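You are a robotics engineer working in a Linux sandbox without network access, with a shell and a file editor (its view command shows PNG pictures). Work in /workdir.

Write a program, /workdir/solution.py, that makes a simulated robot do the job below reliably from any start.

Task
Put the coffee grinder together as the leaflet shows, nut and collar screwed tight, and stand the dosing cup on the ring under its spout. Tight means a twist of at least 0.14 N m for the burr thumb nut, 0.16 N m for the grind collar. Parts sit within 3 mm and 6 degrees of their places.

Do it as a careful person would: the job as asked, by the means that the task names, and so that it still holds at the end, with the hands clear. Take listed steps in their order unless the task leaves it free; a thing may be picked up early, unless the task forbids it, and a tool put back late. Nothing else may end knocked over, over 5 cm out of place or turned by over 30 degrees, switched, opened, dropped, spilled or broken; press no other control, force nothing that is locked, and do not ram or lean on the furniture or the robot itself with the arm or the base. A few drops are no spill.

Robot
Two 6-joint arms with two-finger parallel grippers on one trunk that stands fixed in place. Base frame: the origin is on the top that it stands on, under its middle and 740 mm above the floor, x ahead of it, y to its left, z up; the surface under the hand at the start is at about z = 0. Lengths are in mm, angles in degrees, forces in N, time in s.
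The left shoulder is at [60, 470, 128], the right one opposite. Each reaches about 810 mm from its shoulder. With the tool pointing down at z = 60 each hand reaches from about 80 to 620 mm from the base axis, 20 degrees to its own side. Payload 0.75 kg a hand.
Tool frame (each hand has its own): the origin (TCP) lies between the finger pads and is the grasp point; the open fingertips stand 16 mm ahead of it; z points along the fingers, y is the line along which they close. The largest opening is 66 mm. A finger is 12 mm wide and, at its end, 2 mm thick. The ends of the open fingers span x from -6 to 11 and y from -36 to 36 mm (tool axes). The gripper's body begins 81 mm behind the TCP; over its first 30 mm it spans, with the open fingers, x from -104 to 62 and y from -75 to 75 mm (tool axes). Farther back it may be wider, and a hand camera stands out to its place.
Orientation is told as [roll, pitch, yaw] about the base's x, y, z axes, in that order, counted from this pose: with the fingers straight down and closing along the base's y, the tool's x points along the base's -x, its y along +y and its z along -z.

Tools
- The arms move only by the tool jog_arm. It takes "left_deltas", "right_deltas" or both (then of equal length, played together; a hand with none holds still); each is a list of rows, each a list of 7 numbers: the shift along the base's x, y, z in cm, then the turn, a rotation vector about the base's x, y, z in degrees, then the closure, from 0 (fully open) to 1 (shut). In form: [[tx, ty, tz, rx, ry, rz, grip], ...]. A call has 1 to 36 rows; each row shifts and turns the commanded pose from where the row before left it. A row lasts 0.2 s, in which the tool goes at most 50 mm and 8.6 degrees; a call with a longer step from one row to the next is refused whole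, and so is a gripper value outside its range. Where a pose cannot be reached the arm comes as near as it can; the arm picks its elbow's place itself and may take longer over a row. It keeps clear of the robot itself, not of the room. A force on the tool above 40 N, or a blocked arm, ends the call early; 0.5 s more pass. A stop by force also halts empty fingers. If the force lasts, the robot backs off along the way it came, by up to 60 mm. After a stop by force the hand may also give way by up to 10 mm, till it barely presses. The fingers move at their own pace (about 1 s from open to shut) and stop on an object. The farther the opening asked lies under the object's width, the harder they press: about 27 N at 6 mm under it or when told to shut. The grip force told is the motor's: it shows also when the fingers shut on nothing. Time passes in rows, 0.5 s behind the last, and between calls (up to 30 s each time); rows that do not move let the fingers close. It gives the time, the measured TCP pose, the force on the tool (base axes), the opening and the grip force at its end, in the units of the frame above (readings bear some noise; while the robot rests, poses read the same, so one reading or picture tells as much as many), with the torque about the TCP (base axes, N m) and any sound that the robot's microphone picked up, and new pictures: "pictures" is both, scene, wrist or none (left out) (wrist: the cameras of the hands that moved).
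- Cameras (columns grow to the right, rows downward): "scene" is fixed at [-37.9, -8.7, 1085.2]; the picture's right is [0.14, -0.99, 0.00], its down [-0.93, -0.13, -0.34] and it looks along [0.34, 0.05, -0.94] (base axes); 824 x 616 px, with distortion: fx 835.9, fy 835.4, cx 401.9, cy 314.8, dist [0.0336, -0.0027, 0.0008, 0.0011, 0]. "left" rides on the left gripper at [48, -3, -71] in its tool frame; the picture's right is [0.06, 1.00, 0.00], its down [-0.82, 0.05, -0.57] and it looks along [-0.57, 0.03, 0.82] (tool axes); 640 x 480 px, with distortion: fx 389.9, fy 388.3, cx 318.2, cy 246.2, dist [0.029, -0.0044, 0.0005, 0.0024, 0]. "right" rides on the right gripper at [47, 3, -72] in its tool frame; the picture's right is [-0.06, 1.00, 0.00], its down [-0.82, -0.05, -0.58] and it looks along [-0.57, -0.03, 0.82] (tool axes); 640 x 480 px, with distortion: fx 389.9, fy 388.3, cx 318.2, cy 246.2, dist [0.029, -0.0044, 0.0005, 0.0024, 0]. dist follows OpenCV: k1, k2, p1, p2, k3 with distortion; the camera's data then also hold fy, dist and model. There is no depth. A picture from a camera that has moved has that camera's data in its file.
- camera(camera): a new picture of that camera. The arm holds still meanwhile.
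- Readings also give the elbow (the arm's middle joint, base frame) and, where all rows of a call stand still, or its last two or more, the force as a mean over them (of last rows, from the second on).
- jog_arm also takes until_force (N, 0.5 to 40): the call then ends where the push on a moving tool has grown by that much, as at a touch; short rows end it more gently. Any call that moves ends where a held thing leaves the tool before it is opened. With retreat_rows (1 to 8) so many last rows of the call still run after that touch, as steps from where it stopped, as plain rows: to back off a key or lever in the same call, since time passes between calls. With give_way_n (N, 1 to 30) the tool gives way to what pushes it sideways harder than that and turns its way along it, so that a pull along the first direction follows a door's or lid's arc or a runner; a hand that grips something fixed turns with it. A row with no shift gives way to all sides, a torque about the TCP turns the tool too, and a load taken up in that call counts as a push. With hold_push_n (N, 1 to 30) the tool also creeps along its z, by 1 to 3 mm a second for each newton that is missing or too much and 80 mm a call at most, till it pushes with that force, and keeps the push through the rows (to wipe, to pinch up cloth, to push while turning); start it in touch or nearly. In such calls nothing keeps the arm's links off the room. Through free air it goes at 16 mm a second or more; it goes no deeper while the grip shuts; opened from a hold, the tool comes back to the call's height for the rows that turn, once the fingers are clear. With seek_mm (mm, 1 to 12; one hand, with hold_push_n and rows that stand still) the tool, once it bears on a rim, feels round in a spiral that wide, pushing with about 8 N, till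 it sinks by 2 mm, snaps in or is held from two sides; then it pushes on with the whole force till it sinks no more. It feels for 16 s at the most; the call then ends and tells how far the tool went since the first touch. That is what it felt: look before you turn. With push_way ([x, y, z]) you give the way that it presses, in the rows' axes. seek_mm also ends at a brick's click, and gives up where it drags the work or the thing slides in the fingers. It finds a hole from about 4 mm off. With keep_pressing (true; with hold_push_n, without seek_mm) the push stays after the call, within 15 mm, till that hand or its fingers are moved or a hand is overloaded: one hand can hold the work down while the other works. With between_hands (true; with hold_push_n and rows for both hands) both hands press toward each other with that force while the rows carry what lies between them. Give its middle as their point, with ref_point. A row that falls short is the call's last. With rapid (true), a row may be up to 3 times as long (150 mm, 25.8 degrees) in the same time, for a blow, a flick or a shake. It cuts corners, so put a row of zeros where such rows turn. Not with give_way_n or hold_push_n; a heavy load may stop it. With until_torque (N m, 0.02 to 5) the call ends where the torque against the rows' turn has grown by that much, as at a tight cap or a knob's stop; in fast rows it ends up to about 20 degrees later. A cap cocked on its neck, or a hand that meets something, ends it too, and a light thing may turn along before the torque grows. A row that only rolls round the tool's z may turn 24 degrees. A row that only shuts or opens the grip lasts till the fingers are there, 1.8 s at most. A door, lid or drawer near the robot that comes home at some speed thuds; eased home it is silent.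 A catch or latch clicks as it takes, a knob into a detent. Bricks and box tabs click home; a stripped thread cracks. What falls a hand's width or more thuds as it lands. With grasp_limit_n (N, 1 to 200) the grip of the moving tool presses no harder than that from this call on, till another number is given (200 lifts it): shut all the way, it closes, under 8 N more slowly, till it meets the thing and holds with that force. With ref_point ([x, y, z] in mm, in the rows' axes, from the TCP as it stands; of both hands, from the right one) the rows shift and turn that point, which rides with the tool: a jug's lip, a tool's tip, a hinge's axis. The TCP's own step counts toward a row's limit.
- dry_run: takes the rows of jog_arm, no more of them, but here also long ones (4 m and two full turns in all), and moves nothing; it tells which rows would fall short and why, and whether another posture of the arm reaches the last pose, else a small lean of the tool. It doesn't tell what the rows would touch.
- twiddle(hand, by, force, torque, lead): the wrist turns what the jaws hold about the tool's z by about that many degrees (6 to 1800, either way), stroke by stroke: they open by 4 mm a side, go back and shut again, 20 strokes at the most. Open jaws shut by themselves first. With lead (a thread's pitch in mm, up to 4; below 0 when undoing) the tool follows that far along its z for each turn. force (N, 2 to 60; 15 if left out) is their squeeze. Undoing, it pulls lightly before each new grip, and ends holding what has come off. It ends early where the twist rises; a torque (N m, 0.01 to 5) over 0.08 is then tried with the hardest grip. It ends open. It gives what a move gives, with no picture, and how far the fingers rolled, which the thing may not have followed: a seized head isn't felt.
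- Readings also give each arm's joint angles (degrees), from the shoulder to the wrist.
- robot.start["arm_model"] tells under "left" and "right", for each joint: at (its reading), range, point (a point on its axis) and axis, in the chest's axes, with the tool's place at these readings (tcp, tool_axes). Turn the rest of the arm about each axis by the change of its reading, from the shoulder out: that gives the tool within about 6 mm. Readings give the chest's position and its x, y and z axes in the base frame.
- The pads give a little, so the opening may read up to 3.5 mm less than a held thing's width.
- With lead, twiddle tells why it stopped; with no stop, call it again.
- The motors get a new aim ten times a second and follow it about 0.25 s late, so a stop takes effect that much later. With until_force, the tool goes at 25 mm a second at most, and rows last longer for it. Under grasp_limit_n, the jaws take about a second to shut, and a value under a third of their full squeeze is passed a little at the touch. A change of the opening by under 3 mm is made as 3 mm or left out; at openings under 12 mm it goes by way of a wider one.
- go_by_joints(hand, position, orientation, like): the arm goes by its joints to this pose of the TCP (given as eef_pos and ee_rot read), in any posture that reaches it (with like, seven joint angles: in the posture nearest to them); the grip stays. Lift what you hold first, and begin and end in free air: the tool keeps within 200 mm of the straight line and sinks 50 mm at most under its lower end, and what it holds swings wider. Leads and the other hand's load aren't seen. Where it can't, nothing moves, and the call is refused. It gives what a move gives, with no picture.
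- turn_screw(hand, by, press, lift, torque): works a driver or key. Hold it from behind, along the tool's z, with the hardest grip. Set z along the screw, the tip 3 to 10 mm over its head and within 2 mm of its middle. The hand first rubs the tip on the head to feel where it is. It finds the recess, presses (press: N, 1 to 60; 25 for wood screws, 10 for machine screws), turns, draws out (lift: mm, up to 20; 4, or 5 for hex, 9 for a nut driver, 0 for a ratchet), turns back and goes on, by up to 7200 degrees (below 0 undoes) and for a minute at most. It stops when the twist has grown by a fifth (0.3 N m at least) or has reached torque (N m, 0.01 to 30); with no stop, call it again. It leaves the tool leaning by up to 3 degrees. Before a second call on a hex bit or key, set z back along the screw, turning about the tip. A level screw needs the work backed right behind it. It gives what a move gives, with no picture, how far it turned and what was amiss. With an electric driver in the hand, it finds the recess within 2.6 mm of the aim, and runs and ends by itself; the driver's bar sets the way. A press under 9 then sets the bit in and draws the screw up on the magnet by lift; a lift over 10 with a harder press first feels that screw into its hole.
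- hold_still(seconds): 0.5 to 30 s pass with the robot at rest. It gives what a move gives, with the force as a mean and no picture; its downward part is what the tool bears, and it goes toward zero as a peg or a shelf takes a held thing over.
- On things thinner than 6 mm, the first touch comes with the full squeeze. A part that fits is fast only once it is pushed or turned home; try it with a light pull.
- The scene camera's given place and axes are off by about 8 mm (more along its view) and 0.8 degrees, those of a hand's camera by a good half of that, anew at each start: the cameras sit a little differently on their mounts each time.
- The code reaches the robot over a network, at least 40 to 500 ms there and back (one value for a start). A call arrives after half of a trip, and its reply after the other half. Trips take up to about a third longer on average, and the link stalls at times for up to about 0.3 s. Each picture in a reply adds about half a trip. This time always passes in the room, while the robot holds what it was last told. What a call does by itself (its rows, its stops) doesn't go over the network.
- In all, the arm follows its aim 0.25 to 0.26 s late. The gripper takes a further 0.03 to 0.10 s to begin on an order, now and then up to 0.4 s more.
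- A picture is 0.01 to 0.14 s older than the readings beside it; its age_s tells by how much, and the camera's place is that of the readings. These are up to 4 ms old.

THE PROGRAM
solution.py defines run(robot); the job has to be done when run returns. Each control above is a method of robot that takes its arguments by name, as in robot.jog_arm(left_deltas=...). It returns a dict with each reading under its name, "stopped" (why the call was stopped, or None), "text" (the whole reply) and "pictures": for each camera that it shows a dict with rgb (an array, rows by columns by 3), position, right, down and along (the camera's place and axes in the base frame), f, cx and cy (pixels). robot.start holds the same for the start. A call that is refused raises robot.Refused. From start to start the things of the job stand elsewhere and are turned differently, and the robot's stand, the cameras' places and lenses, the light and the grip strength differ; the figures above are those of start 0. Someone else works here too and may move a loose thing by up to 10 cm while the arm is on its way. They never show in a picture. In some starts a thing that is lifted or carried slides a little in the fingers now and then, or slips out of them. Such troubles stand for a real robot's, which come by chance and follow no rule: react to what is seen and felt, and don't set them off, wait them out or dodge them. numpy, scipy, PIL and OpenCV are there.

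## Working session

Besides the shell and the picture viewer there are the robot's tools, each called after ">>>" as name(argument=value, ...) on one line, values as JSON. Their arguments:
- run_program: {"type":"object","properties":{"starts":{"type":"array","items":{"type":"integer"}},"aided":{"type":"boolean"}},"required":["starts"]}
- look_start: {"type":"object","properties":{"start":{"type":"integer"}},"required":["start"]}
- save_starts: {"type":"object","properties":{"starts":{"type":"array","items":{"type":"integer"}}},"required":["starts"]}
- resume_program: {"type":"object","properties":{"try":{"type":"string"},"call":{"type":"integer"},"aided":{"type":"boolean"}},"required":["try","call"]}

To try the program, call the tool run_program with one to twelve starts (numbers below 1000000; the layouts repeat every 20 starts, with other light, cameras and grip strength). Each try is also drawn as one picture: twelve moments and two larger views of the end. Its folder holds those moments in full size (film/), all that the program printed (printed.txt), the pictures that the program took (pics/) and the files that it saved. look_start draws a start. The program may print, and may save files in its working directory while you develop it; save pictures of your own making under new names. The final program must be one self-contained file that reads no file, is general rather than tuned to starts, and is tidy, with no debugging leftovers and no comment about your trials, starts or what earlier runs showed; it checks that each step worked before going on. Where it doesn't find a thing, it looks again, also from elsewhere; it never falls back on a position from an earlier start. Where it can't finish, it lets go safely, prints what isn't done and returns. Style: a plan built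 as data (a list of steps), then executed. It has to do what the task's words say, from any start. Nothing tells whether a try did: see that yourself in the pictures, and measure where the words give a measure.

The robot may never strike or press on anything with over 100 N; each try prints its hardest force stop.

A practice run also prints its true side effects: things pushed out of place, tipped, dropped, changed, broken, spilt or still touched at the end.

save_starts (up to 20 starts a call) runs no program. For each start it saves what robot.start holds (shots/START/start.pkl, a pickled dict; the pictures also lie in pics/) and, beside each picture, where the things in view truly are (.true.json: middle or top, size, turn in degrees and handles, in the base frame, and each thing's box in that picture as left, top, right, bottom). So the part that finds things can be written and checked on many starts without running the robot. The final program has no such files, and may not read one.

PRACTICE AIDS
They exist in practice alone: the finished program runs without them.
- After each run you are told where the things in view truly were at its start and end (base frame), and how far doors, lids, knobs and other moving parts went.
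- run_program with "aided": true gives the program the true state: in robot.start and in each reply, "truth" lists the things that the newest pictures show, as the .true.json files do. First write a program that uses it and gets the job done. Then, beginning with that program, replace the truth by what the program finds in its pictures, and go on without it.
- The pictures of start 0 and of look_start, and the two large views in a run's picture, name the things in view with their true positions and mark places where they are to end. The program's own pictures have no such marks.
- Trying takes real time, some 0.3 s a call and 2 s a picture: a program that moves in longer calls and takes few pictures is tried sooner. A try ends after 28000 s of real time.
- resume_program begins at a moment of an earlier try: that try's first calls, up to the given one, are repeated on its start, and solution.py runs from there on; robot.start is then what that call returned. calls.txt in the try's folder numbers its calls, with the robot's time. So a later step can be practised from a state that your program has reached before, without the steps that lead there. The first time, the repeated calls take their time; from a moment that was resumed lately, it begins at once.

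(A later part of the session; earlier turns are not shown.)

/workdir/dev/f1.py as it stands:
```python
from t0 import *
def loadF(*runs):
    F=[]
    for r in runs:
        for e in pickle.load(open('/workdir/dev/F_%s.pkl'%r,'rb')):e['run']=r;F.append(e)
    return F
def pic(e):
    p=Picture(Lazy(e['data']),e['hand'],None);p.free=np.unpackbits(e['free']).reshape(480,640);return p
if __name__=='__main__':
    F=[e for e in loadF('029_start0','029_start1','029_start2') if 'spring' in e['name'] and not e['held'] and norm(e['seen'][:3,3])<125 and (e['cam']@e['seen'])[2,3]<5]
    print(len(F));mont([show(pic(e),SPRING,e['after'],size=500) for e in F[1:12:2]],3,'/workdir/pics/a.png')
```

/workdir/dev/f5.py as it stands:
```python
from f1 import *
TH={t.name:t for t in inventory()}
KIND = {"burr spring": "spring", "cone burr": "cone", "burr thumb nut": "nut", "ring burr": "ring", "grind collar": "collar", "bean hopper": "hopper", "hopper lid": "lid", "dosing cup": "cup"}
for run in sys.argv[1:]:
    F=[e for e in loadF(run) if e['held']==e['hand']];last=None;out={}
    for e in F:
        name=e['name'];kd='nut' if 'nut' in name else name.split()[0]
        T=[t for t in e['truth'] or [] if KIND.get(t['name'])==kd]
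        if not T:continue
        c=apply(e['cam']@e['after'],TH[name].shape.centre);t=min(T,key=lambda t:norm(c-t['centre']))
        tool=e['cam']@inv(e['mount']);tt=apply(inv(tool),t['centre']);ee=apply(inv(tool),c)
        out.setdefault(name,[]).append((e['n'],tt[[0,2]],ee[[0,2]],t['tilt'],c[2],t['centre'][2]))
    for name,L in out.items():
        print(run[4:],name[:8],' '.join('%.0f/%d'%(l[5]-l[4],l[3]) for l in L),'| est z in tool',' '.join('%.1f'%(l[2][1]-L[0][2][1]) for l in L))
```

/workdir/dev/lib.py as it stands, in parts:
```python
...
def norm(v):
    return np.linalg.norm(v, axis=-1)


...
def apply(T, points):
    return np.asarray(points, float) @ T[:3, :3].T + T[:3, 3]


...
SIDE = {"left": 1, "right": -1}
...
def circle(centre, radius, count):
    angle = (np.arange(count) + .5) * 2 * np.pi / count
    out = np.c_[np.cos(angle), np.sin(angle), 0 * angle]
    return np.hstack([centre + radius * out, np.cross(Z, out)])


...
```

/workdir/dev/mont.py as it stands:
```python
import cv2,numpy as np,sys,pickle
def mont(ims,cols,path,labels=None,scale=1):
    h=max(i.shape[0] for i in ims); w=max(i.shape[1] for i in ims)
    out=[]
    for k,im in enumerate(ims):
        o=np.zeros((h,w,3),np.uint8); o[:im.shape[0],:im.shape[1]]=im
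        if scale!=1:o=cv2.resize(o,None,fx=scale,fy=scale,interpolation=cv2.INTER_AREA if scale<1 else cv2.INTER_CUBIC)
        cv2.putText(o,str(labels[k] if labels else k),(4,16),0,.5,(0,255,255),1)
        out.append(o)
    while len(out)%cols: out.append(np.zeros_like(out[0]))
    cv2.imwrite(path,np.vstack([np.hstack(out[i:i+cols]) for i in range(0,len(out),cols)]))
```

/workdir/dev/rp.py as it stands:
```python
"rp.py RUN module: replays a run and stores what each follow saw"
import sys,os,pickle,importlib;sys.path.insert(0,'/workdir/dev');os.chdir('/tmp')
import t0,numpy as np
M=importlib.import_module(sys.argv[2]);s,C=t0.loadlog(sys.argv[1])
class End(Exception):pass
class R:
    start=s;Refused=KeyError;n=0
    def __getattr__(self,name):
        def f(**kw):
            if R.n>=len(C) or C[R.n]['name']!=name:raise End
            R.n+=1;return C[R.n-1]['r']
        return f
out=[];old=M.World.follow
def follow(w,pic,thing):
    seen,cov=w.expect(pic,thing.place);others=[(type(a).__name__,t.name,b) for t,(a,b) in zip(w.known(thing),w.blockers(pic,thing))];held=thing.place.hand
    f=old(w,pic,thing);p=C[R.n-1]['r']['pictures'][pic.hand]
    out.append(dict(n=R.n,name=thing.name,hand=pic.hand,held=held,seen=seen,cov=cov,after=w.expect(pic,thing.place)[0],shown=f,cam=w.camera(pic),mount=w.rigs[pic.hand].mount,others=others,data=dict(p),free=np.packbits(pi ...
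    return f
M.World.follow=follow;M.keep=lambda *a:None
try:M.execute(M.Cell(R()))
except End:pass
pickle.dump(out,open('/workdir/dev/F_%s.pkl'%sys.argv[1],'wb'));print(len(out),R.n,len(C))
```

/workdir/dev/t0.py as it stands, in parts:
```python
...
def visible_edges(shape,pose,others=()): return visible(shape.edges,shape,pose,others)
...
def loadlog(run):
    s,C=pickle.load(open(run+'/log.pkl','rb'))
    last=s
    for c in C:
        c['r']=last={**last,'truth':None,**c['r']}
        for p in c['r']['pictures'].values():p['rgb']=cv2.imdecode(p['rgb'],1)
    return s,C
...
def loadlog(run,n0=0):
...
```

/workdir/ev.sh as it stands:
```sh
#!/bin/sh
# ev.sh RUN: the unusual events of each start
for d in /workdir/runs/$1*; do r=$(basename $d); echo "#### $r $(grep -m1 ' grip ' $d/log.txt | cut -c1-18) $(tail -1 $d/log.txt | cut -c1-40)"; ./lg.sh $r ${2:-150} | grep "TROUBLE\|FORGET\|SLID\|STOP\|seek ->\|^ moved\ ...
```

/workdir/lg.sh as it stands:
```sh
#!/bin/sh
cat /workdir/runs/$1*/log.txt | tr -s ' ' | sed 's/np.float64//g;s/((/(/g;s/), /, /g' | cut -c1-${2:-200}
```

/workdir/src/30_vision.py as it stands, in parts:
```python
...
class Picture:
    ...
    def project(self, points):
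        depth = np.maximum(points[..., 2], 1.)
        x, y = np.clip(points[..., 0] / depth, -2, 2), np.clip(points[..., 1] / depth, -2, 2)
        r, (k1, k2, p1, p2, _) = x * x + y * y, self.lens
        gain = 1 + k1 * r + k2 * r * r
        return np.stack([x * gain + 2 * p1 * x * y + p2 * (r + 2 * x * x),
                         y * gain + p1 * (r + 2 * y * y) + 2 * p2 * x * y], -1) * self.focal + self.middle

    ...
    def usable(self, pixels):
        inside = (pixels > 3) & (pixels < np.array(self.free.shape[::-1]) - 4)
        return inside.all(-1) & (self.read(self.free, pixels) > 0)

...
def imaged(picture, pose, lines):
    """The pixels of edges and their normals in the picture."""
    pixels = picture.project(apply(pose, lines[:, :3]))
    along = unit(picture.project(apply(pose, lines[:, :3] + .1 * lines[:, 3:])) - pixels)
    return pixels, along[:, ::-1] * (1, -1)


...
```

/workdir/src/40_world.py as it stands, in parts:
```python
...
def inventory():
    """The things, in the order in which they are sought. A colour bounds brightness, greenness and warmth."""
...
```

>>> run_program(starts=[50,53,54,55,57,45], aided=true)

```text
start 50: the program ran to its end; ended at 1736 s after 876 calls; force stops 0; side effects: none; picture: runs/032_start50/film.png
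truly, at the start (base frame, mm): coffee grinder middle [362.0, 50.0, 85.0], turned -90.0 degrees; burr spring middle [541.0, 65.0, 13.0], turned 61.0 degrees; burr spring middle [389.0, -56.0, 13.0], turned -175.0 degrees; burr spring middle [348.0, 169.0, 13.0], turned 47.0 degrees; cone burr middle [178.0, 98.0, 17.0], turned -175.0 degrees; ring burr middle [400.0, 471.0, 15.0], turned -56.0 degrees; bean hopper middle [192.0, -174.0, 34.0], turned -176.0 degrees; hopper lid middle [338.0, -152.0, 14.0], turned -56.0 degrees; dosing cup middle [366.0, -334.0, 29.0], turned -29.0 degrees; grind collar middle [508.0, -82.0, 26.0], turned -9.0 degrees; spring block middle [420.0, 275.0, 8.0], turned -90.0 degrees
truly, at the end (base frame, mm): coffee grinder middle [362.0, 50.0, 85.0], turned -90.0 degrees; bean hopper middle [390.0, 50.0, 211.0], turned -154.0 degrees; hopper lid middle [390.0, 50.0, 252.0], turned -79.0 degrees; dosing cup middle [297.0, 49.0, 39.0], turned -44.0 degrees; grind collar middle [390.0, 50.0, 163.0], turned 9.0 degrees; spring block middle [420.0, 275.0, 8.0], turned -90.0 degrees
done

start 53: the program ran to its end; ended at 982 s after 494 calls; force stops 0; side effects: none; picture: runs/032_start53/film.png
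truly, at the start (base frame, mm): coffee grinder middle [502.0, -21.0, 85.0], turned 72.0 degrees; burr spring middle [326.0, 189.0, 13.0], turned -24.0 degrees; burr spring middle [236.0, 234.0, 13.0], turned -171.0 degrees; burr spring middle [254.0, 299.0, 13.0], turned -171.0 degrees; cone burr middle [434.0, 367.0, 17.0], turned 132.0 degrees; ring burr middle [266.0, 133.0, 15.0], turned 13.0 degrees; bean hopper middle [453.0, -193.0, 34.0], turned -118.0 degrees; hopper lid middle [422.0, -311.0, 14.0], turned -2.0 degrees; dosing cup middle [279.0, -88.0, 29.0], turned 111.0 degrees; burr thumb nut middle [352.0, 4.0, 8.0], turned 164.0 degrees; grind collar middle [197.0, -240.0, 26.0], turned -62.0 degrees; spring block middle [420.0, 225.0, 8.0], turned -90.0 degrees; grinder leaflet middle [650.0, 307.0, 133.0], turned -94.0 degrees
truly, at the end (base frame, mm): coffee grinder middle [502.0, -21.0, 85.0], turned 72.0 degrees; burr spring middle [452.0, -5.0, 146.0], turned 46.0 degrees; burr spring middle [236.0, 234.0, 13.0], turned -171.0 degrees; burr spring middle [480.0, -36.0, 146.0], turned -128.0 degrees; cone burr middle [434.0, 367.0, 17.0], turned 132.0 degrees; ring burr middle [266.0, 133.0, 15.0], turned 13.0 degrees; bean hopper middle [453.0, -193.0, 34.0], turned -118.0 degrees; hopper lid middle [422.0, -311.0, 14.0], turned -2.0 degrees; dosing cup middle [279.0, -88.0, 29.0], turned 111.0 degrees; burr thumb nut middle [352.0, 4.0, 8.0], turned 164.0 degrees; grind collar middle [197.0, -240.0, 26.0], turned -62.0 degrees; spring block middle [420.0, 225.0, 8.0], turned -90.0 degrees
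Not done put the second spring into its pocket the spring 2 is nowhere to be seen

start 54: the program ran to its end; ended at 1615 s after 941 calls; force stops 0; side effects: none; picture: runs/032_start54/film.png
truly, at the start (base frame, mm): coffee grinder middle [488.0, -73.0, 85.0], turned 130.0 degrees; burr spring middle [293.0, 129.0, 13.0], turned -112.0 degrees; burr spring middle [501.0, 285.0, 13.0], turned -179.0 degrees; burr spring middle [350.0, 194.0, 13.0], turned 152.0 degrees; cone burr middle [511.0, 359.0, 17.0], turned 179.0 degrees; ring burr middle [132.0, 289.0, 15.0], turned 175.0 degrees; bean hopper middle [485.0, -375.0, 34.0], turned -147.0 degrees; hopper lid middle [537.0, -248.0, 14.0], turned -136.0 degrees; dosing cup middle [130.0, -211.0, 29.0], turned 93.0 degrees; burr thumb nut middle [259.0, 50.0, 8.0], turned -161.0 degrees; grind collar middle [197.0, -90.0, 26.0], turned -165.0 degrees; spring block middle [420.0, 225.0, 8.0], turned -90.0 degrees; grinder leaflet middle [648.0, 343.0, 133.0], turned -92.0 degrees
truly, at the end (base frame, mm): coffee grinder middle [488.0, -68.0, 85.0], turned 127.0 degrees; bean hopper middle [466.0, -84.0, 211.0], turned -118.0 degrees; hopper lid middle [466.0, -84.0, 252.0], turned -122.0 degrees; dosing cup middle [541.0, -29.0, 39.0], turned 119.0 degrees; grind collar middle [466.0, -85.0, 163.0], turned -168.0 degrees; spring block middle [420.0, 225.0, 8.0], turned -90.0 degrees
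done

start 55: the program ran to its end; ended at 1517 s after 939 calls; force stops 0; side effects: none; picture: runs/032_start55/film.png
truly, at the start (base frame, mm): coffee grinder middle [241.0, -151.0, 85.0], turned -75.0 degrees; burr spring middle [342.0, 125.0, 13.0], turned 92.0 degrees; cone burr middle [170.0, 169.0, 17.0], turned 113.0 degrees; ring burr middle [458.0, 37.0, 15.0], turned -68.0 degrees; bean hopper middle [462.0, -235.0, 34.0], turned 96.0 degrees; hopper lid middle [230.0, -304.0, 14.0], turned -173.0 degrees; dosing cup middle [427.0, -135.0, 29.0], turned -180.0 degrees; burr thumb nut middle [351.0, 1.0, 8.0], turned 79.0 degrees; grind collar middle [335.0, -365.0, 26.0], turned -19.0 degrees; grinder leaflet middle [579.0, 310.0, 133.0], turned -91.0 degrees; spring block middle [420.0, 175.0, 8.0], turned -90.0 degrees
truly, at the end (base frame, mm): coffee grinder middle [240.0, -152.0, 85.0], turned -75.0 degrees; bean hopper middle [267.0, -144.0, 211.0], turned 131.0 degrees; hopper lid middle [266.0, -144.0, 252.0], turned -162.0 degrees; dosing cup middle [177.0, -167.0, 39.0], turned 66.0 degrees; grind collar middle [267.0, -144.0, 163.0], turned 27.0 degrees; grinder leaflet middle [579.0, 310.0, 133.0], turned -91.0 degrees; spring block middle [420.0, 175.0, 8.0], turned -90.0 degrees
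done

start 57: the program ran to its end; ended at 657 s after 303 calls; force stops 0; side effects: none; picture: runs/032_start57/film.png
truly, at the start (base frame, mm): coffee grinder middle [433.0, -40.0, 85.0], turned 12.0 degrees; burr spring middle [356.0, 222.0, 13.0], turned 0.0 degrees; burr spring middle [466.0, 166.0, 13.0], turned -117.0 degrees; burr spring middle [264.0, 103.0, 13.0], turned 127.0 degrees; cone burr middle [388.0, 332.0, 17.0], turned 73.0 degrees; ring burr middle [252.0, 418.0, 15.0], turned 48.0 degrees; bean hopper middle [366.0, -218.0, 34.0], turned -133.0 degrees; hopper lid middle [253.0, -57.0, 14.0], turned 5.0 degrees; dosing cup middle [603.0, -169.0, 29.0], turned -115.0 degrees; burr thumb nut middle [311.0, 198.0, 8.0], turned 145.0 degrees; grind collar middle [373.0, -345.0, 26.0], turned -94.0 degrees; spring block middle [420.0, 225.0, 8.0], turned -90.0 degrees; grinder leaflet middle [619.0, 361.0, 133.0], turned -82.0 degrees
truly, at the end (base frame, mm): coffee grinder middle [433.0, -40.0, 85.0], turned 12.0 degrees; burr spring middle [410.0, -29.0, 146.0], turned -83.0 degrees; cone burr middle [388.0, 332.0, 17.0], turned 73.0 degrees; ring burr middle [252.0, 418.0, 15.0], turned 48.0 degrees; bean hopper middle [366.0, -218.0, 34.0], turned -133.0 degrees; hopper lid middle [253.0, -57.0, 14.0], turned 5.0 degrees; dosing cup middle [603.0, -169.0, 29.0], turned -115.0 degrees; burr thumb nut middle [311.0, 198.0, 8.0], turned 145.0 degrees; grind collar middle [373.0, -345.0, 26.0], turned -94.0 degrees; spring block middle [420.0, 225.0, 8.0], turned -90.0 degrees; grinder leaflet middle [619.0, 361.0, 133.0], turned -82.0 degrees
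Not done put the third spring into its pocket neither hand can take the spring 3

start 45: the program ran to its end; ended at 1472 s after 893 calls; force stops 0; side effects: none; picture: runs/032_start45/film.png
truly, at the start (base frame, mm): coffee grinder middle [307.0, 47.0, 85.0], turned -89.0 degrees; burr spring middle [470.0, 117.0, 13.0], turned 57.0 degrees; burr spring middle [501.0, 139.0, 13.0], turned 99.0 degrees; burr spring middle [344.0, 175.0, 13.0], turned -84.0 degrees; cone burr middle [291.0, 498.0, 17.0], turned 132.0 degrees; ring burr middle [393.0, 451.0, 15.0], turned -32.0 degrees; bean hopper middle [443.0, -147.0, 34.0], turned -16.0 degrees; hopper lid middle [433.0, -254.0, 14.0], turned 12.0 degrees; dosing cup middle [259.0, -266.0, 29.0], turned -135.0 degrees; burr thumb nut middle [480.0, 325.0, 8.0], turned -12.0 degrees; grind collar middle [484.0, -3.0, 26.0], turned -61.0 degrees; spring block middle [420.0, 275.0, 8.0], turned -90.0 degrees; grinder leaflet middle [632.0, 393.0, 133.0], turned -88.0 degrees
truly, at the end (base frame, mm): coffee grinder middle [307.0, 47.0, 85.0], turned -89.0 degrees; bean hopper middle [335.0, 47.0, 211.0], turned 4.0 degrees; hopper lid middle [335.0, 48.0, 252.0], turned -27.0 degrees; dosing cup middle [243.0, 48.0, 39.0], turned -174.0 degrees; grind collar middle [335.0, 48.0, 163.0], turned -63.0 degrees; spring block middle [420.0, 275.0, 8.0], turned -90.0 degrees
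done
```

```bash
cd /workdir; ./ev.sh 032 130
```

```text
#### 032_start45   grip 8.5 33.2 T: real 1688.82 calls 893
 SLID spring 2 [-0. 0. -0. 3.4] 0.69 0.49
 SLID spring 3 [-0.3 -0.15 0.8 2.4 ] 0.42 0.27
 SLID cone burr [-0.2 -0.1 0.2 2.2] 0.71 0.59
STROKE left 0.0 280
 BITE [-0.02 0. -0.01 0.05 0.17 0.17 0.06 0.09 0.21]
 BITE [0.12 0.15 0.22 0.15 0.14]
STROKE left 0.0 280
 BITE [0.22 0.31]
 BITE [0.47]
 SLID lid [ 0.6 0.2 0.2 -2.4] 0.49 0.36
 SLID cup [-0.1 0. -0.2 -0.8] 0.62 0.28
#### 032_start50   grip 8.5 33.5 T: real 1881.39 calls 876
 moved [ 1.64 -3.71 0. -0. -0. -0.07]
SET DOWN spring 2 [120. 195. 0.]
 SLID spring 2 [-0. 0.6 -7. -4.2] 0.29 -0.11
STROKE left 20.0 152
 BITE [ 0.06 0.02 0. -0. 0.05 0.14 0.24 0.13 0.12]
 BITE [0.09 0.07 0.15 0.24 0.15]
 moved [-0.08 1.77 -0. -0. -0. -0.78]
 SLID collar [ 0.1 -0.05 -0.1 1.6 ] 0.69 0.0
 SLID collar [ 0.4 -0.15 0.2 0.8 ] 0.63 0.21
STROKE left 20.0 144
 BITE [0.22 0.29]
 BITE [0.61]
 FORGET lid [ 343.29 -158.62 13.99]
TROUBLE the lid is not where it was
 moved [-0.03 0. 0. 0. 0. 1.79]
 SLID cup [-0.5 0.05 0.1 0. ] 0.88 0.76
 SLID cup [-0.3 0. 0.3 1.2] 0.72 0.28
#### 032_start53   grip 8.7 33.1 T: real 778.93 calls 494
 SLID spring 2 [ 0.3 0.25 -5.7 3. ] 0.23 0.04
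 FORGET spring 2 [477.62 -38.79 146.26]
TROUBLE the spring 2 does not sit right
 FORGET spring 2 [ -73.18 -242.1 12.89]
TROUBLE the spring 2 is not where it was
TROUBLE the spring 2 is nowhere to be seen
TROUBLE the spring 2 is nowhere to be seen
TROUBLE the spring 2 is nowhere to be seen
TROUBLE the spring 2 is nowhere to be seen
#### 032_start54   grip 8.5 30.1 T: real 1898.74 calls 941
SET DOWN spring 2 [375. 60. 0.]
 moved [-0.29 0.68 -0. 0. -0. 0.02]
 moved [-0.45 -1. 0. 0. -0. -0.03]
 SLID spring 3 [ 0.5 -0.1 0.1 -2.6] 0.51 0.35
 FORGET cone burr [513.92 354.14 16.9 ]
TROUBLE the cone burr is not where it was
 SLID cone burr [-0.2 0.1 -3. -0.4] 0.73 0.19
 SLID thumb nut [-0.1 -0.3 -0.6 -1.2] 0.55 0.05
STROKE right 28.0 136
 BITE [ 0.01 0. -0.01 0.1 0.14 0.21 0.1 0.08 0.2 ]
 BITE [0.15 0.11 0.06 0.11 0.12 0.16]
 SLID ring burr [-0.5 0. 0.2 -0.8] 0.51 0.33
 SLID collar [ 0. -0.05 0. 1.2 ] 0.7 0.54
 SLID collar [-0.3 -0.05 0. -0.8 ] 0.6 0.42
STROKE right 36.0 144
 BITE [0.24 0.88]
 BITE [0.85]
 SLID hopper [ 0.3 0.05 -0.1 0.4 ] 0.6 0.48
 SLID cup [ 0.2 -0.1 0.6 -1.4] 0.73 0.63
 SLID cup [ 1.3 0.15 0.3 -0.8 ] 0.54 0.27
#### 032_start55   grip 8.7 22.5 T: real 1710.08 calls 939
 SLID spring 1 [ 0.4 0.65 -5. -6.8 ] 0.39 0.15
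 SLID spring 2 [-0.1 0.65 -4.9 1.8 ] 0.3 0.1
 SLID thumb nut [-0.8 -0.65 -1.8 0.8 ] 0.34 -0.15
STROKE right 0.0 280
 BITE [0.01 0.06 0.07 0.14 0.11 0.09 0.02 0.13 0.16]
 BITE [0.07 0.06 0.02 0.1 0.14 0.09 0.13 0.08]
 SLID ring burr [ 0.3 0. -0. 0.8] 0.45 0.31
 SLID collar [ 1. 0.05 -2.5 0.4 ] 0.78 -0.12
 SLID collar [ 0.1 0.15 -0.5 0. ] 0.65 0.54
STROKE right 0.0 280
 BITE [0.22 0.33]
 BITE [0.26 0.51]
 SLID hopper [ 0.5 0.1 -2.6 0.4] 0.29 -0.11
 SLID hopper [ 0.4 0.05 -0.1 0. ] 0.43 0.29
 SLID cup [ 0.3 -0.05 -0.1 0.8 ] 0.7 0.52
#### 032_start57   grip 8.5 32.9 T: real 547.8 calls 303
 moved [ 1.23 0.2 0. -0. -0. 0.03]
 SLID spring 3 [-0.2 -0.1 -0.8 0.4] 0.2 -0.21
 FORGET spring 3 [444.74 -24.04 146.24]
TROUBLE the spring 3 does not sit right
 FORGET spring 3 [554.3 140.21 12.89]
TROUBLE the spring 3 is not where it was
TROUBLE neither hand can take the spring 3
TROUBLE neither hand can take the spring 3
TROUBLE neither hand can take the spring 3
TROUBLE neither hand can take the spring 3
```

```bash
cd /workdir; ./lg.sh 032_start53 150 | awk '/second spring/,/TROUBLE the spring 2 does/' | grep -v "^ same" | sed -n '7,45p'; echo; ./lg.sh 032_start57 150 | awk '/third spring/,/TROUBLE the spring 3 does/' | grep -v "^ same"| sed -n '7,45p'; cp dev/cur.py dev/cur32.py; cd dev; export OMP_NUM_THREADS=1; (python3 rp.py 032_start53 cur32 & python3 rp.py 032_start57 cur32; wait)
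```

```text
 settle 0 [-0.56 0.2 0.03]
 grip 8.4 33.0 T: est-true [-1.1 -2.1 -0.1] tilt 0 yaw -172.0
 track spring 2 [0. 0. 0. 0.] 0.7 0.7
 held 8.4 T: est-true [-2.1 -2.1 -0.1] tilt 0 yaw -172.0
 follow left grinder []
 track spring 2 [ 0.2 -0.1 -0.2 0.8] 0.78 0.74
 follow right grinder [(0.71, 1.3, 240, (0.71, 1.0, 240)]
 follow right spring 2 [(0.71, 2.0, 21)]
 settle 2 [-0.64 0.18 1.7 ]
 follow left grinder [(0.65, 2.5, 73, (0.65, 2.2, 73)]
 track spring 2 [-0. 0. -0. -0.2] 0.8 0.8
 lined up [-21.05 -12.05 154.92] [None, True] T: inG true [-21.1 -12.7 169. ] est [-21. -12.1 167.8] tilt 0 yaw -127.0
 settle 2 [-0.01 0.07 -0.25]
 press [-20.78 -12. 141.35] -> [-21.6 -13.65 146.07] 8.4 [3.0, -2.9, 9.1]
 track spring 2 [0. 0. 0. 0.] 0.52 0.52
 press [-20.78 -12. 137.98] -> [-20.32 -12.47 144.11] 8.4 [-5.7, 5.4, -2.6]
 track spring 2 [-0.4 0.1 0. 1.6] 0.6 0.6
 press [-20.78 -12. 135.3 ] -> [-20.75 -12.53 137.44] 8.4 [-8.2, 8.8, -5.8]
 press [-20.78 -12. 128.44] -> [-21.01 -12.54 133.68] 8.4 [-3.3, 4.3, -1.1]
 SLID spring 2 [ 0.3 0.25 -5.7 3. ] 0.23 0.04
 lowered [-21.01 -12.54 133.68] 2 T: inG true [-21.1 -12.7 148. ] est [-21. -12.5 146.6] tilt 1 yaw -127.0
 follow left grinder [(0.69, 1.8, 147, (0.69, 1.8, 147)]
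 follow left spring 2 []
 confirm spring 2 [True, None] [ 0.31 0.07 -0. ] 0.0 T: inG true [-21.1 -12.7 146. ] est [-20.5 -11.9 146. ] tilt 0 yaw -128.0
 follow left grinder [(0.74, 1.9, 216, (0.74, 1.7, 216)]
 follow left spring 2 []
 confirm spring 2 [True, None] [ 0.3 0. -0. ] 0.0 T: inG true [-21.1 -12.7 146. ] est [-20.5 -12. 146. ] tilt 0 yaw -128.0
 follow left grinder [(0.76, 1.9, 257, (0.76, 0.9, 257)]
 follow left spring 2 []
 confirm spring 2 [True, None] [0.13 0.05 0. ] 0.0 T: inG true [-21.1 -12.7 146. ] est [-20.7 -11.9 146. ] tilt 0 yaw -128.0
 FORGET spring 2 [477.62 -38.79 146.26]
TROUBLE the spring 2 does not sit right
== put the second spring into its pocket t 284.9
 spring 2 0.41 [681.28 49.92 0. ] 0.0 []
 spring 2 0.38 [738.86 523.09 0. ] 0.0 []
 spring 2 0.24 [668.63 91.03 0. ] 0.0 []
 spring 2 0.39 [709.9 84.7 0. ] 0.25 [0.35]
 spring 2 0.26 [ -74.49 -246.66 0. ] 0.54 [0.75]
 spring 2 0.23 [658.97 89.03 0. ] 0.24 [0.24 0.33]

 follow left spring 3 [(0.57, 2.0, 30, (0.59, 1.5, 28)]
 settle 3 [-0.52 0.07 -0.34]
 grip 8.3 33.3 T: inG true [ 74.9 164.7 13. ] est [ 75.7 167. 12.5] tilt 1 yaw -118.0
 track spring 3 [-0.1 0.05 0.2 0. ] 0.58 0.54
 held 8.3 T: inG true [ 73.2 166.1 56. ] est [ 74.2 167.2 55.5] tilt 1 yaw -118.0
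 follow left grinder []
 track spring 3 [0. 0.05 0. 0. ] 0.71 0.71
 follow right grinder [(0.81, 1.6, 284, (0.81, 0.7, 284)]
 follow right spring 3 [(0.77, 1.2, 21)]
 settle 0 [0.87 0.17 0.48]
 follow left grinder [(0.65, 1.1, 97, (0.65, 0.8, 97)]
 track spring 3 [0. 0. 0. 0.] 0.83 0.83
 lined up [ 21.73 -11.96 153.62] [None, True] T: inG true [ 20.8 -13. 167. ] est [ 21.7 -12. 166.5] tilt 0 yaw -138.0
 settle 4 [-0.17 0.25 0.61]
 press [ 20.78 -12. 142.21] -> [ 21.33 -11.94 142.16] 8.3 [11.5, -16.4, 2.6]
 press [ 20.78 -12. 135.16] -> [ 21.27 -12.25 134.17] 8.3 [7.5, -11.4, 3.7]
 press [ 20.78 -12. 130.1 ] -> [ 21.88 -12.58 132.51] 8.3 [2.0, -0.6, 4.9]
 SLID spring 3 [-0.2 -0.1 -0.8 0.4] 0.2 -0.21
 lowered [ 21.93 -12.61 132.52] 0 T: inG true [ 20.6 -13.9 146. ] est [ 21.8 -12.5 145.4] tilt 1 yaw -138.0
 follow left grinder [(0.65, 1.4, 197, (0.65, 1.4, 196)]
 follow left spring 3 []
 confirm spring 3 [True, None] [-0.07 -0.11 -0. ] 0.0 T: inG true [ 21.6 -14.2 146. ] est [ 20.7 -12.1 146. ] tilt 0 yaw -138.0
 follow left grinder [(0.74, 1.3, 266, (0.74, 0.9, 266)]
 follow left spring 3 []
 confirm spring 3 [True, None] [ 0.02 -0.24 -0. ] 0.0 T: inG true [ 21.6 -14.2 146. ] est [ 20.8 -12.2 146. ] tilt 0 yaw -138.0
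 follow left grinder [(0.75, 1.5, 233, (0.75, 1.1, 233)]
 follow left spring 3 []
 confirm spring 3 [True, None] [ 0.01 -0.24 -0. ] 0.0 T: inG true [ 21.6 -14.2 146. ] est [ 20.8 -12.2 146. ] tilt 0 yaw -138.0
 FORGET spring 3 [444.74 -24.04 146.24]
TROUBLE the spring 3 does not sit right
== put the third spring into its pocket t 387.4
 spring 3 0.46 [714.56 159.93 0. ] 0.0 []
 spring 3 0.37 [562.61 138.63 0. ] 0.54 [0.75]
 spring 3 0.25 [599.06 142.29 0. ] 0.0 []
 spring 3 0.24 [622.36 148.11 0. ] 0.0 []
 spring 3 0.24 [689.27 156.6 0. ] 0.0 []
 grasp spring 3 20.58 ('left', 36, np.int64(28))
 follow left spring 3 []
 follow left spring 3 []
Not done put the second spring into its pocket the spring 2 is nowhere to be seen
45 494 494
Not done put the third spring into its pocket neither hand can take the spring 3
58 303 303
```

```bash
cd /workdir/dev; cat > f14.py <<'E'
from f1 import *
TH={t.name:t for t in inventory()}
ims=[]
for run,name in (('032_start53','spring 2'),('032_start57','spring 3')):
    F=loadF(run);L=[e for e in F if e['name']==name and not e['held'] and (e['cam']@e['seen'])[2,3]>100]+[e for e in F if e['name']==name and not e['held'] and (e['cam']@e['seen'])[2,3]<10][-1:]
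    for e in L:
        p=pic(e);c=p.project(apply(e['after'],SPRING.centre));w=220;size=380;k=size/w;M=np.array([[-k,0,size/2+k*c[0]],[0,-k,size/2+k*c[1]]])
        im=cv2.warpAffine((255*(p.rgb[...,::-1]/255.)**.7).astype(np.uint8),M,(size,size),flags=cv2.INTER_CUBIC)
        uv=imaged(p,e['after'],visible_edges(SPRING,e['after'],[(TH[n].shape,b) for _,n,b in e['others']]))[0];print(len(uv),p.usable(uv).sum(),e['cam'][:3,3])
        for u,ok in zip(uv@M[:,:2].T+M[:,2],p.usable(uv)):cv2.circle(im,tuple(np.rint(u*8).astype(int).tolist()),9,(255,0,255) if ok else (0,200,255),-1,cv2.LINE_AA,3)
        ims.append(im)
mont(ims,4,'/workdir/pics/a.png')
E
OMP_NUM_THREADS=1 python3 f14.py
```

```text
0 0 [453.23  62.52 209.69]
18 18 [330.59 -18.7  234.42]
8 8 [473.25 109.28 228.24]
37 37 [  27.56 -163.22  118.18]
4 4 [352.57  10.94 216.2 ]
8 8 [299.16   1.03 234.15]
17 17 [444.79 122.6  231.79]
19 19 [435.42 213.14  96.72]
```

View /workdir/pics/a.png

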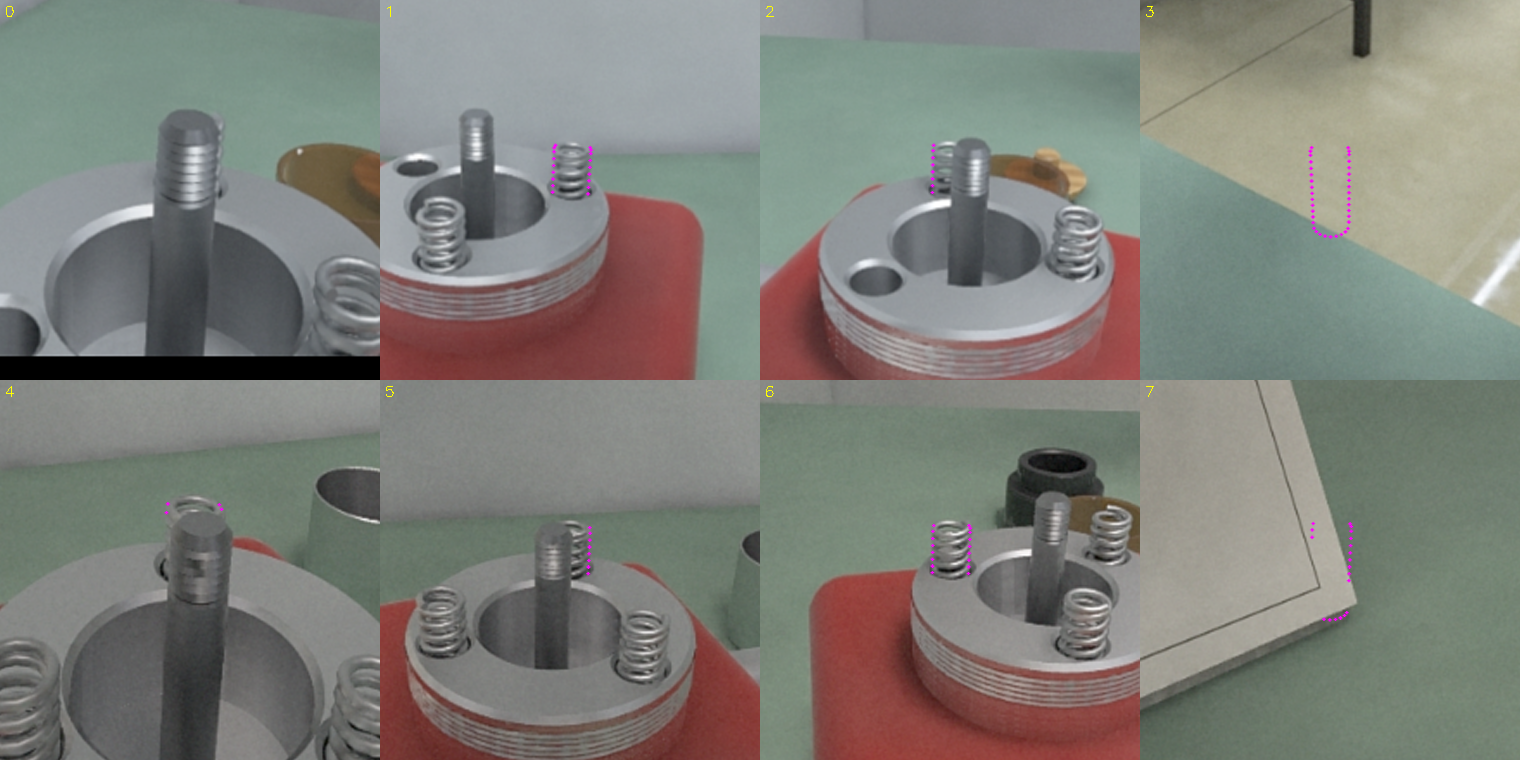

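```bash
cd /workdir/dev; export OMP_NUM_THREADS=1; (python3 rp.py 032_start54 cur32 & python3 rp.py 032_start55 cur32; wait; python3 rp.py 032_start50 cur32 & python3 rp.py 032_start45 cur32; wait);  python3 f5.py 032_start{54,55} | cut -c1-150; cd ..; ./lg.sh 032_start54 140 | grep -B14 "FORGET cone" | grep -v "^ same"; ./lg.sh 032_start50 140 | grep -B8 "FORGET lid" | grep -v "^ same"
```

```text
done
229 941 941
done
195 939 939
done
197 893 893
done
221 876 876
start54 spring 1 -0/0 1/1 1/0 1/1 0/2 0/3 | est z in tool 0.0 -0.0 -0.0 -0.5 -0.5 -0.5
start54 spring 2 -0/0 0/0 0/0 -0/0 1/1 1/1 0/1 1/1 1/1 | est z in tool 0.0 -0.0 0.0 -0.0 0.3 0.3 0.3 0.4 0.4
start54 spring 3 0/0 1/0 0/3 -0/3 -0/2 | est z in tool 0.0 0.3 0.3 -0.4 -0.4
start54 cone bur -0/0 0/0 -1/1 0/0 -0/1 -0/0 | est z in tool 0.0 0.0 2.0 2.1 2.1 2.1
start54 thumb nu 0/0 -0/0 -0/1 -1/0 1/0 | est z in tool 0.0 0.0 0.0 -0.2 0.3
start54 ring bur -0/0 -0/0 -0/2 -1/1 -1/0 | est z in tool 0.0 0.0 -0.0 -0.2 -0.7
start54 collar 0/0 1/0 1/1 0/0 1/1 0/1 1/0 | est z in tool 0.0 0.0 0.0 -0.0 -0.2 -0.2 -0.2
start54 hopper -0/0 0/1 -1/0 -0/0 -1/1 | est z in tool 0.0 -0.0 0.0 0.2 -0.2
start54 lid 0/0 0/0 0/0 -0/1 0/0 | est z in tool 0.0 0.0 0.0 -0.1 -0.1
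start54 cup -0/0 -0/0 -1/1 0/1 -0/1 -0/0 | est z in tool 0.0 0.5 0.6 0.7 0.7 0.7
start55 spring 1 -0/0 0/0 0/0 1/2 0/3 0/2 | est z in tool 0.0 0.0 -0.0 -0.0 -0.0 -0.0
start55 spring 2 0/1 0/1 0/1 1/1 0/0 | est z in tool 0.0 0.0 0.0 -0.6 -0.6
start55 spring 3 1/0 1/0 -0/0 0/0 1/2 0/2 | est z in tool 0.0 0.0 -0.0 0.2 0.2 0.2
start55 cone bur 0/0 -0/0 -1/1 -0/1 -0/0 | est z in tool 0.0 0.0 -0.0 0.1 0.1
start55 thumb nu 1/0 0/0 0/0 -0/0 -1/0 | est z in tool 0.0 0.0 0.0 -0.1 0.6
start55 ring bur -0/0 -0/0 -0/1 0/0 -0/0 | est z in tool 0.0 0.0 0.0 0.3 -0.1
start55 collar 0/0 -0/0 0/1 1/1 1/0 0/0 | est z in tool 0.0 0.0 2.6 2.6 2.6 3.0
start55 hopper -1/0 -1/0 -1/1 -0/1 0/1 | est z in tool 0.0 -0.0 2.5 2.7 2.4
start55 lid -0/0 0/0 -1/1 -1/0 -1/0 | est z in tool 0.0 0.0 -0.0 -0.3 -0.3
start55 cup 0/0 0/0 0/2 -0/1 -0/1 -0/1 | est z in tool 0.0 0.0 0.0 -0.1 -0.1 -0.2
 lowered [ 19.83 -12.96 133.08] 0 T: inG true [ 20.7 -13.7 146. ] est [ 19.9 -12.8 146. ] tilt 2 yaw 171.0
 follow right grinder [(0.73, 0.5, 231, (0.73, 0.3, 231)]
 follow right spring 3 [(0.69, 0.9, 22)]
 confirm spring 3 [True, True] [-0.2 0. -0.2] 0.25 T: inG true [ 20.5 -12.3 146. ] est [ 20.6 -12. 145.8] tilt 0 yaw 171.0
KEPT s5 call 207 t 369.9
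== slide the cone burr onto the shaft t 369.9
 grasp cone burr 12.95 ('left', 52, np.int64(288))
 follow left cone burr [(0.79, 2.2, 118, (0.79, 1.2, 118)]
 follow left cone burr [(0.72, 1.6, 118, (0.72, 1.1, 118)]
 follow left cone burr [(0.16, 1.5, 118, (0.15, 1.7, 118)]
 FORGET cone burr [513.92 354.14 16.9 ]
 follow left hopper [(0.69, 1.2, 149, (0.69, 0.3, 149)]
 confirm hopper [True, True] [-0.66 -0.29 0.28] 0.24 T: inG true [ 0. -1. 211.] est [ -0.6 -0.2 210.8] tilt 0 yaw -154.0
KEPT s10 call 778 t 1515.8
== put the lid on the hopper t 1515.8
 grasp lid 6.75 ('left', 36, np.int64(296))
 follow left lid [(0.05, 0.5, 190, (0.05, 0.3, 190)]
 follow left lid [(0.08, 0.8, 181, (0.08, 0.4, 181)]
 FORGET lid [ 343.29 -158.62 13.99]
```

```bash
cd /workdir/dev; cat > cw.py <<'E'
from t0 import *
for run in sorted(sum([glob.glob('/workdir/runs/%s*'%a) for a in sys.argv[1:]],[])):
    s,C=loadlog(run);last={}
    for i,c in enumerate(C):
        r=c['r'];T=r.get('truth') or []
        for t in T:
            if t['name']=='burr spring' or t['centre'][2]>100:continue
            k=t['name'];p=np.array(t['centre'],float)
            if k in last and norm(p-last[k][1])>15 and abs(p[2]-last[k][1][2])<3 and p[2]<90 and k!='dosing cup' or k=='dosing cup' and k in last and norm(p-last[k][1])>15 and p[2]==last[k][1][2]==29:
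                i0=last[k][0];d=[min(norm(np.array(C[j]['r'][h+'_eef_pos'])-last[k][1]) for h in SIDE) for j in range(i0,i+1)];e=[min(norm(np.array(C[j]['r'][h+'_eef_pos'])-last[k][1]) for h in SIDE) for j in range(0,i0+1)]
                print(run[-11:],k,last[k][1],p,'calls',i0,i,'tcp dist now',np.round(d[-4:]),'min between',round(min(d)),'min before',round(min(e)))
            last[k]=i,p
E
python3 cw.py 031 032 029
```

```text
/031_start4 bean hopper [ 284. -333.   34.] [ 256. -290.   34.] calls 793 794 tcp dist now [131. 100.] min between 100 min before 102
032_start50 hopper lid [ 338. -152.   14.] [ 305. -101.   14.] calls 100 101 tcp dist now [420.  81.] min between 81 min before 179
032_start50 hopper lid [ 305. -101.   14.] [288. -74.  14.] calls 101 102 tcp dist now [48. 47.] min between 47 min before 48
032_start54 cone burr [511. 359.  17.] [439. 341.  17.] calls 213 214 tcp dist now [77. 74.] min between 74 min before 75
```

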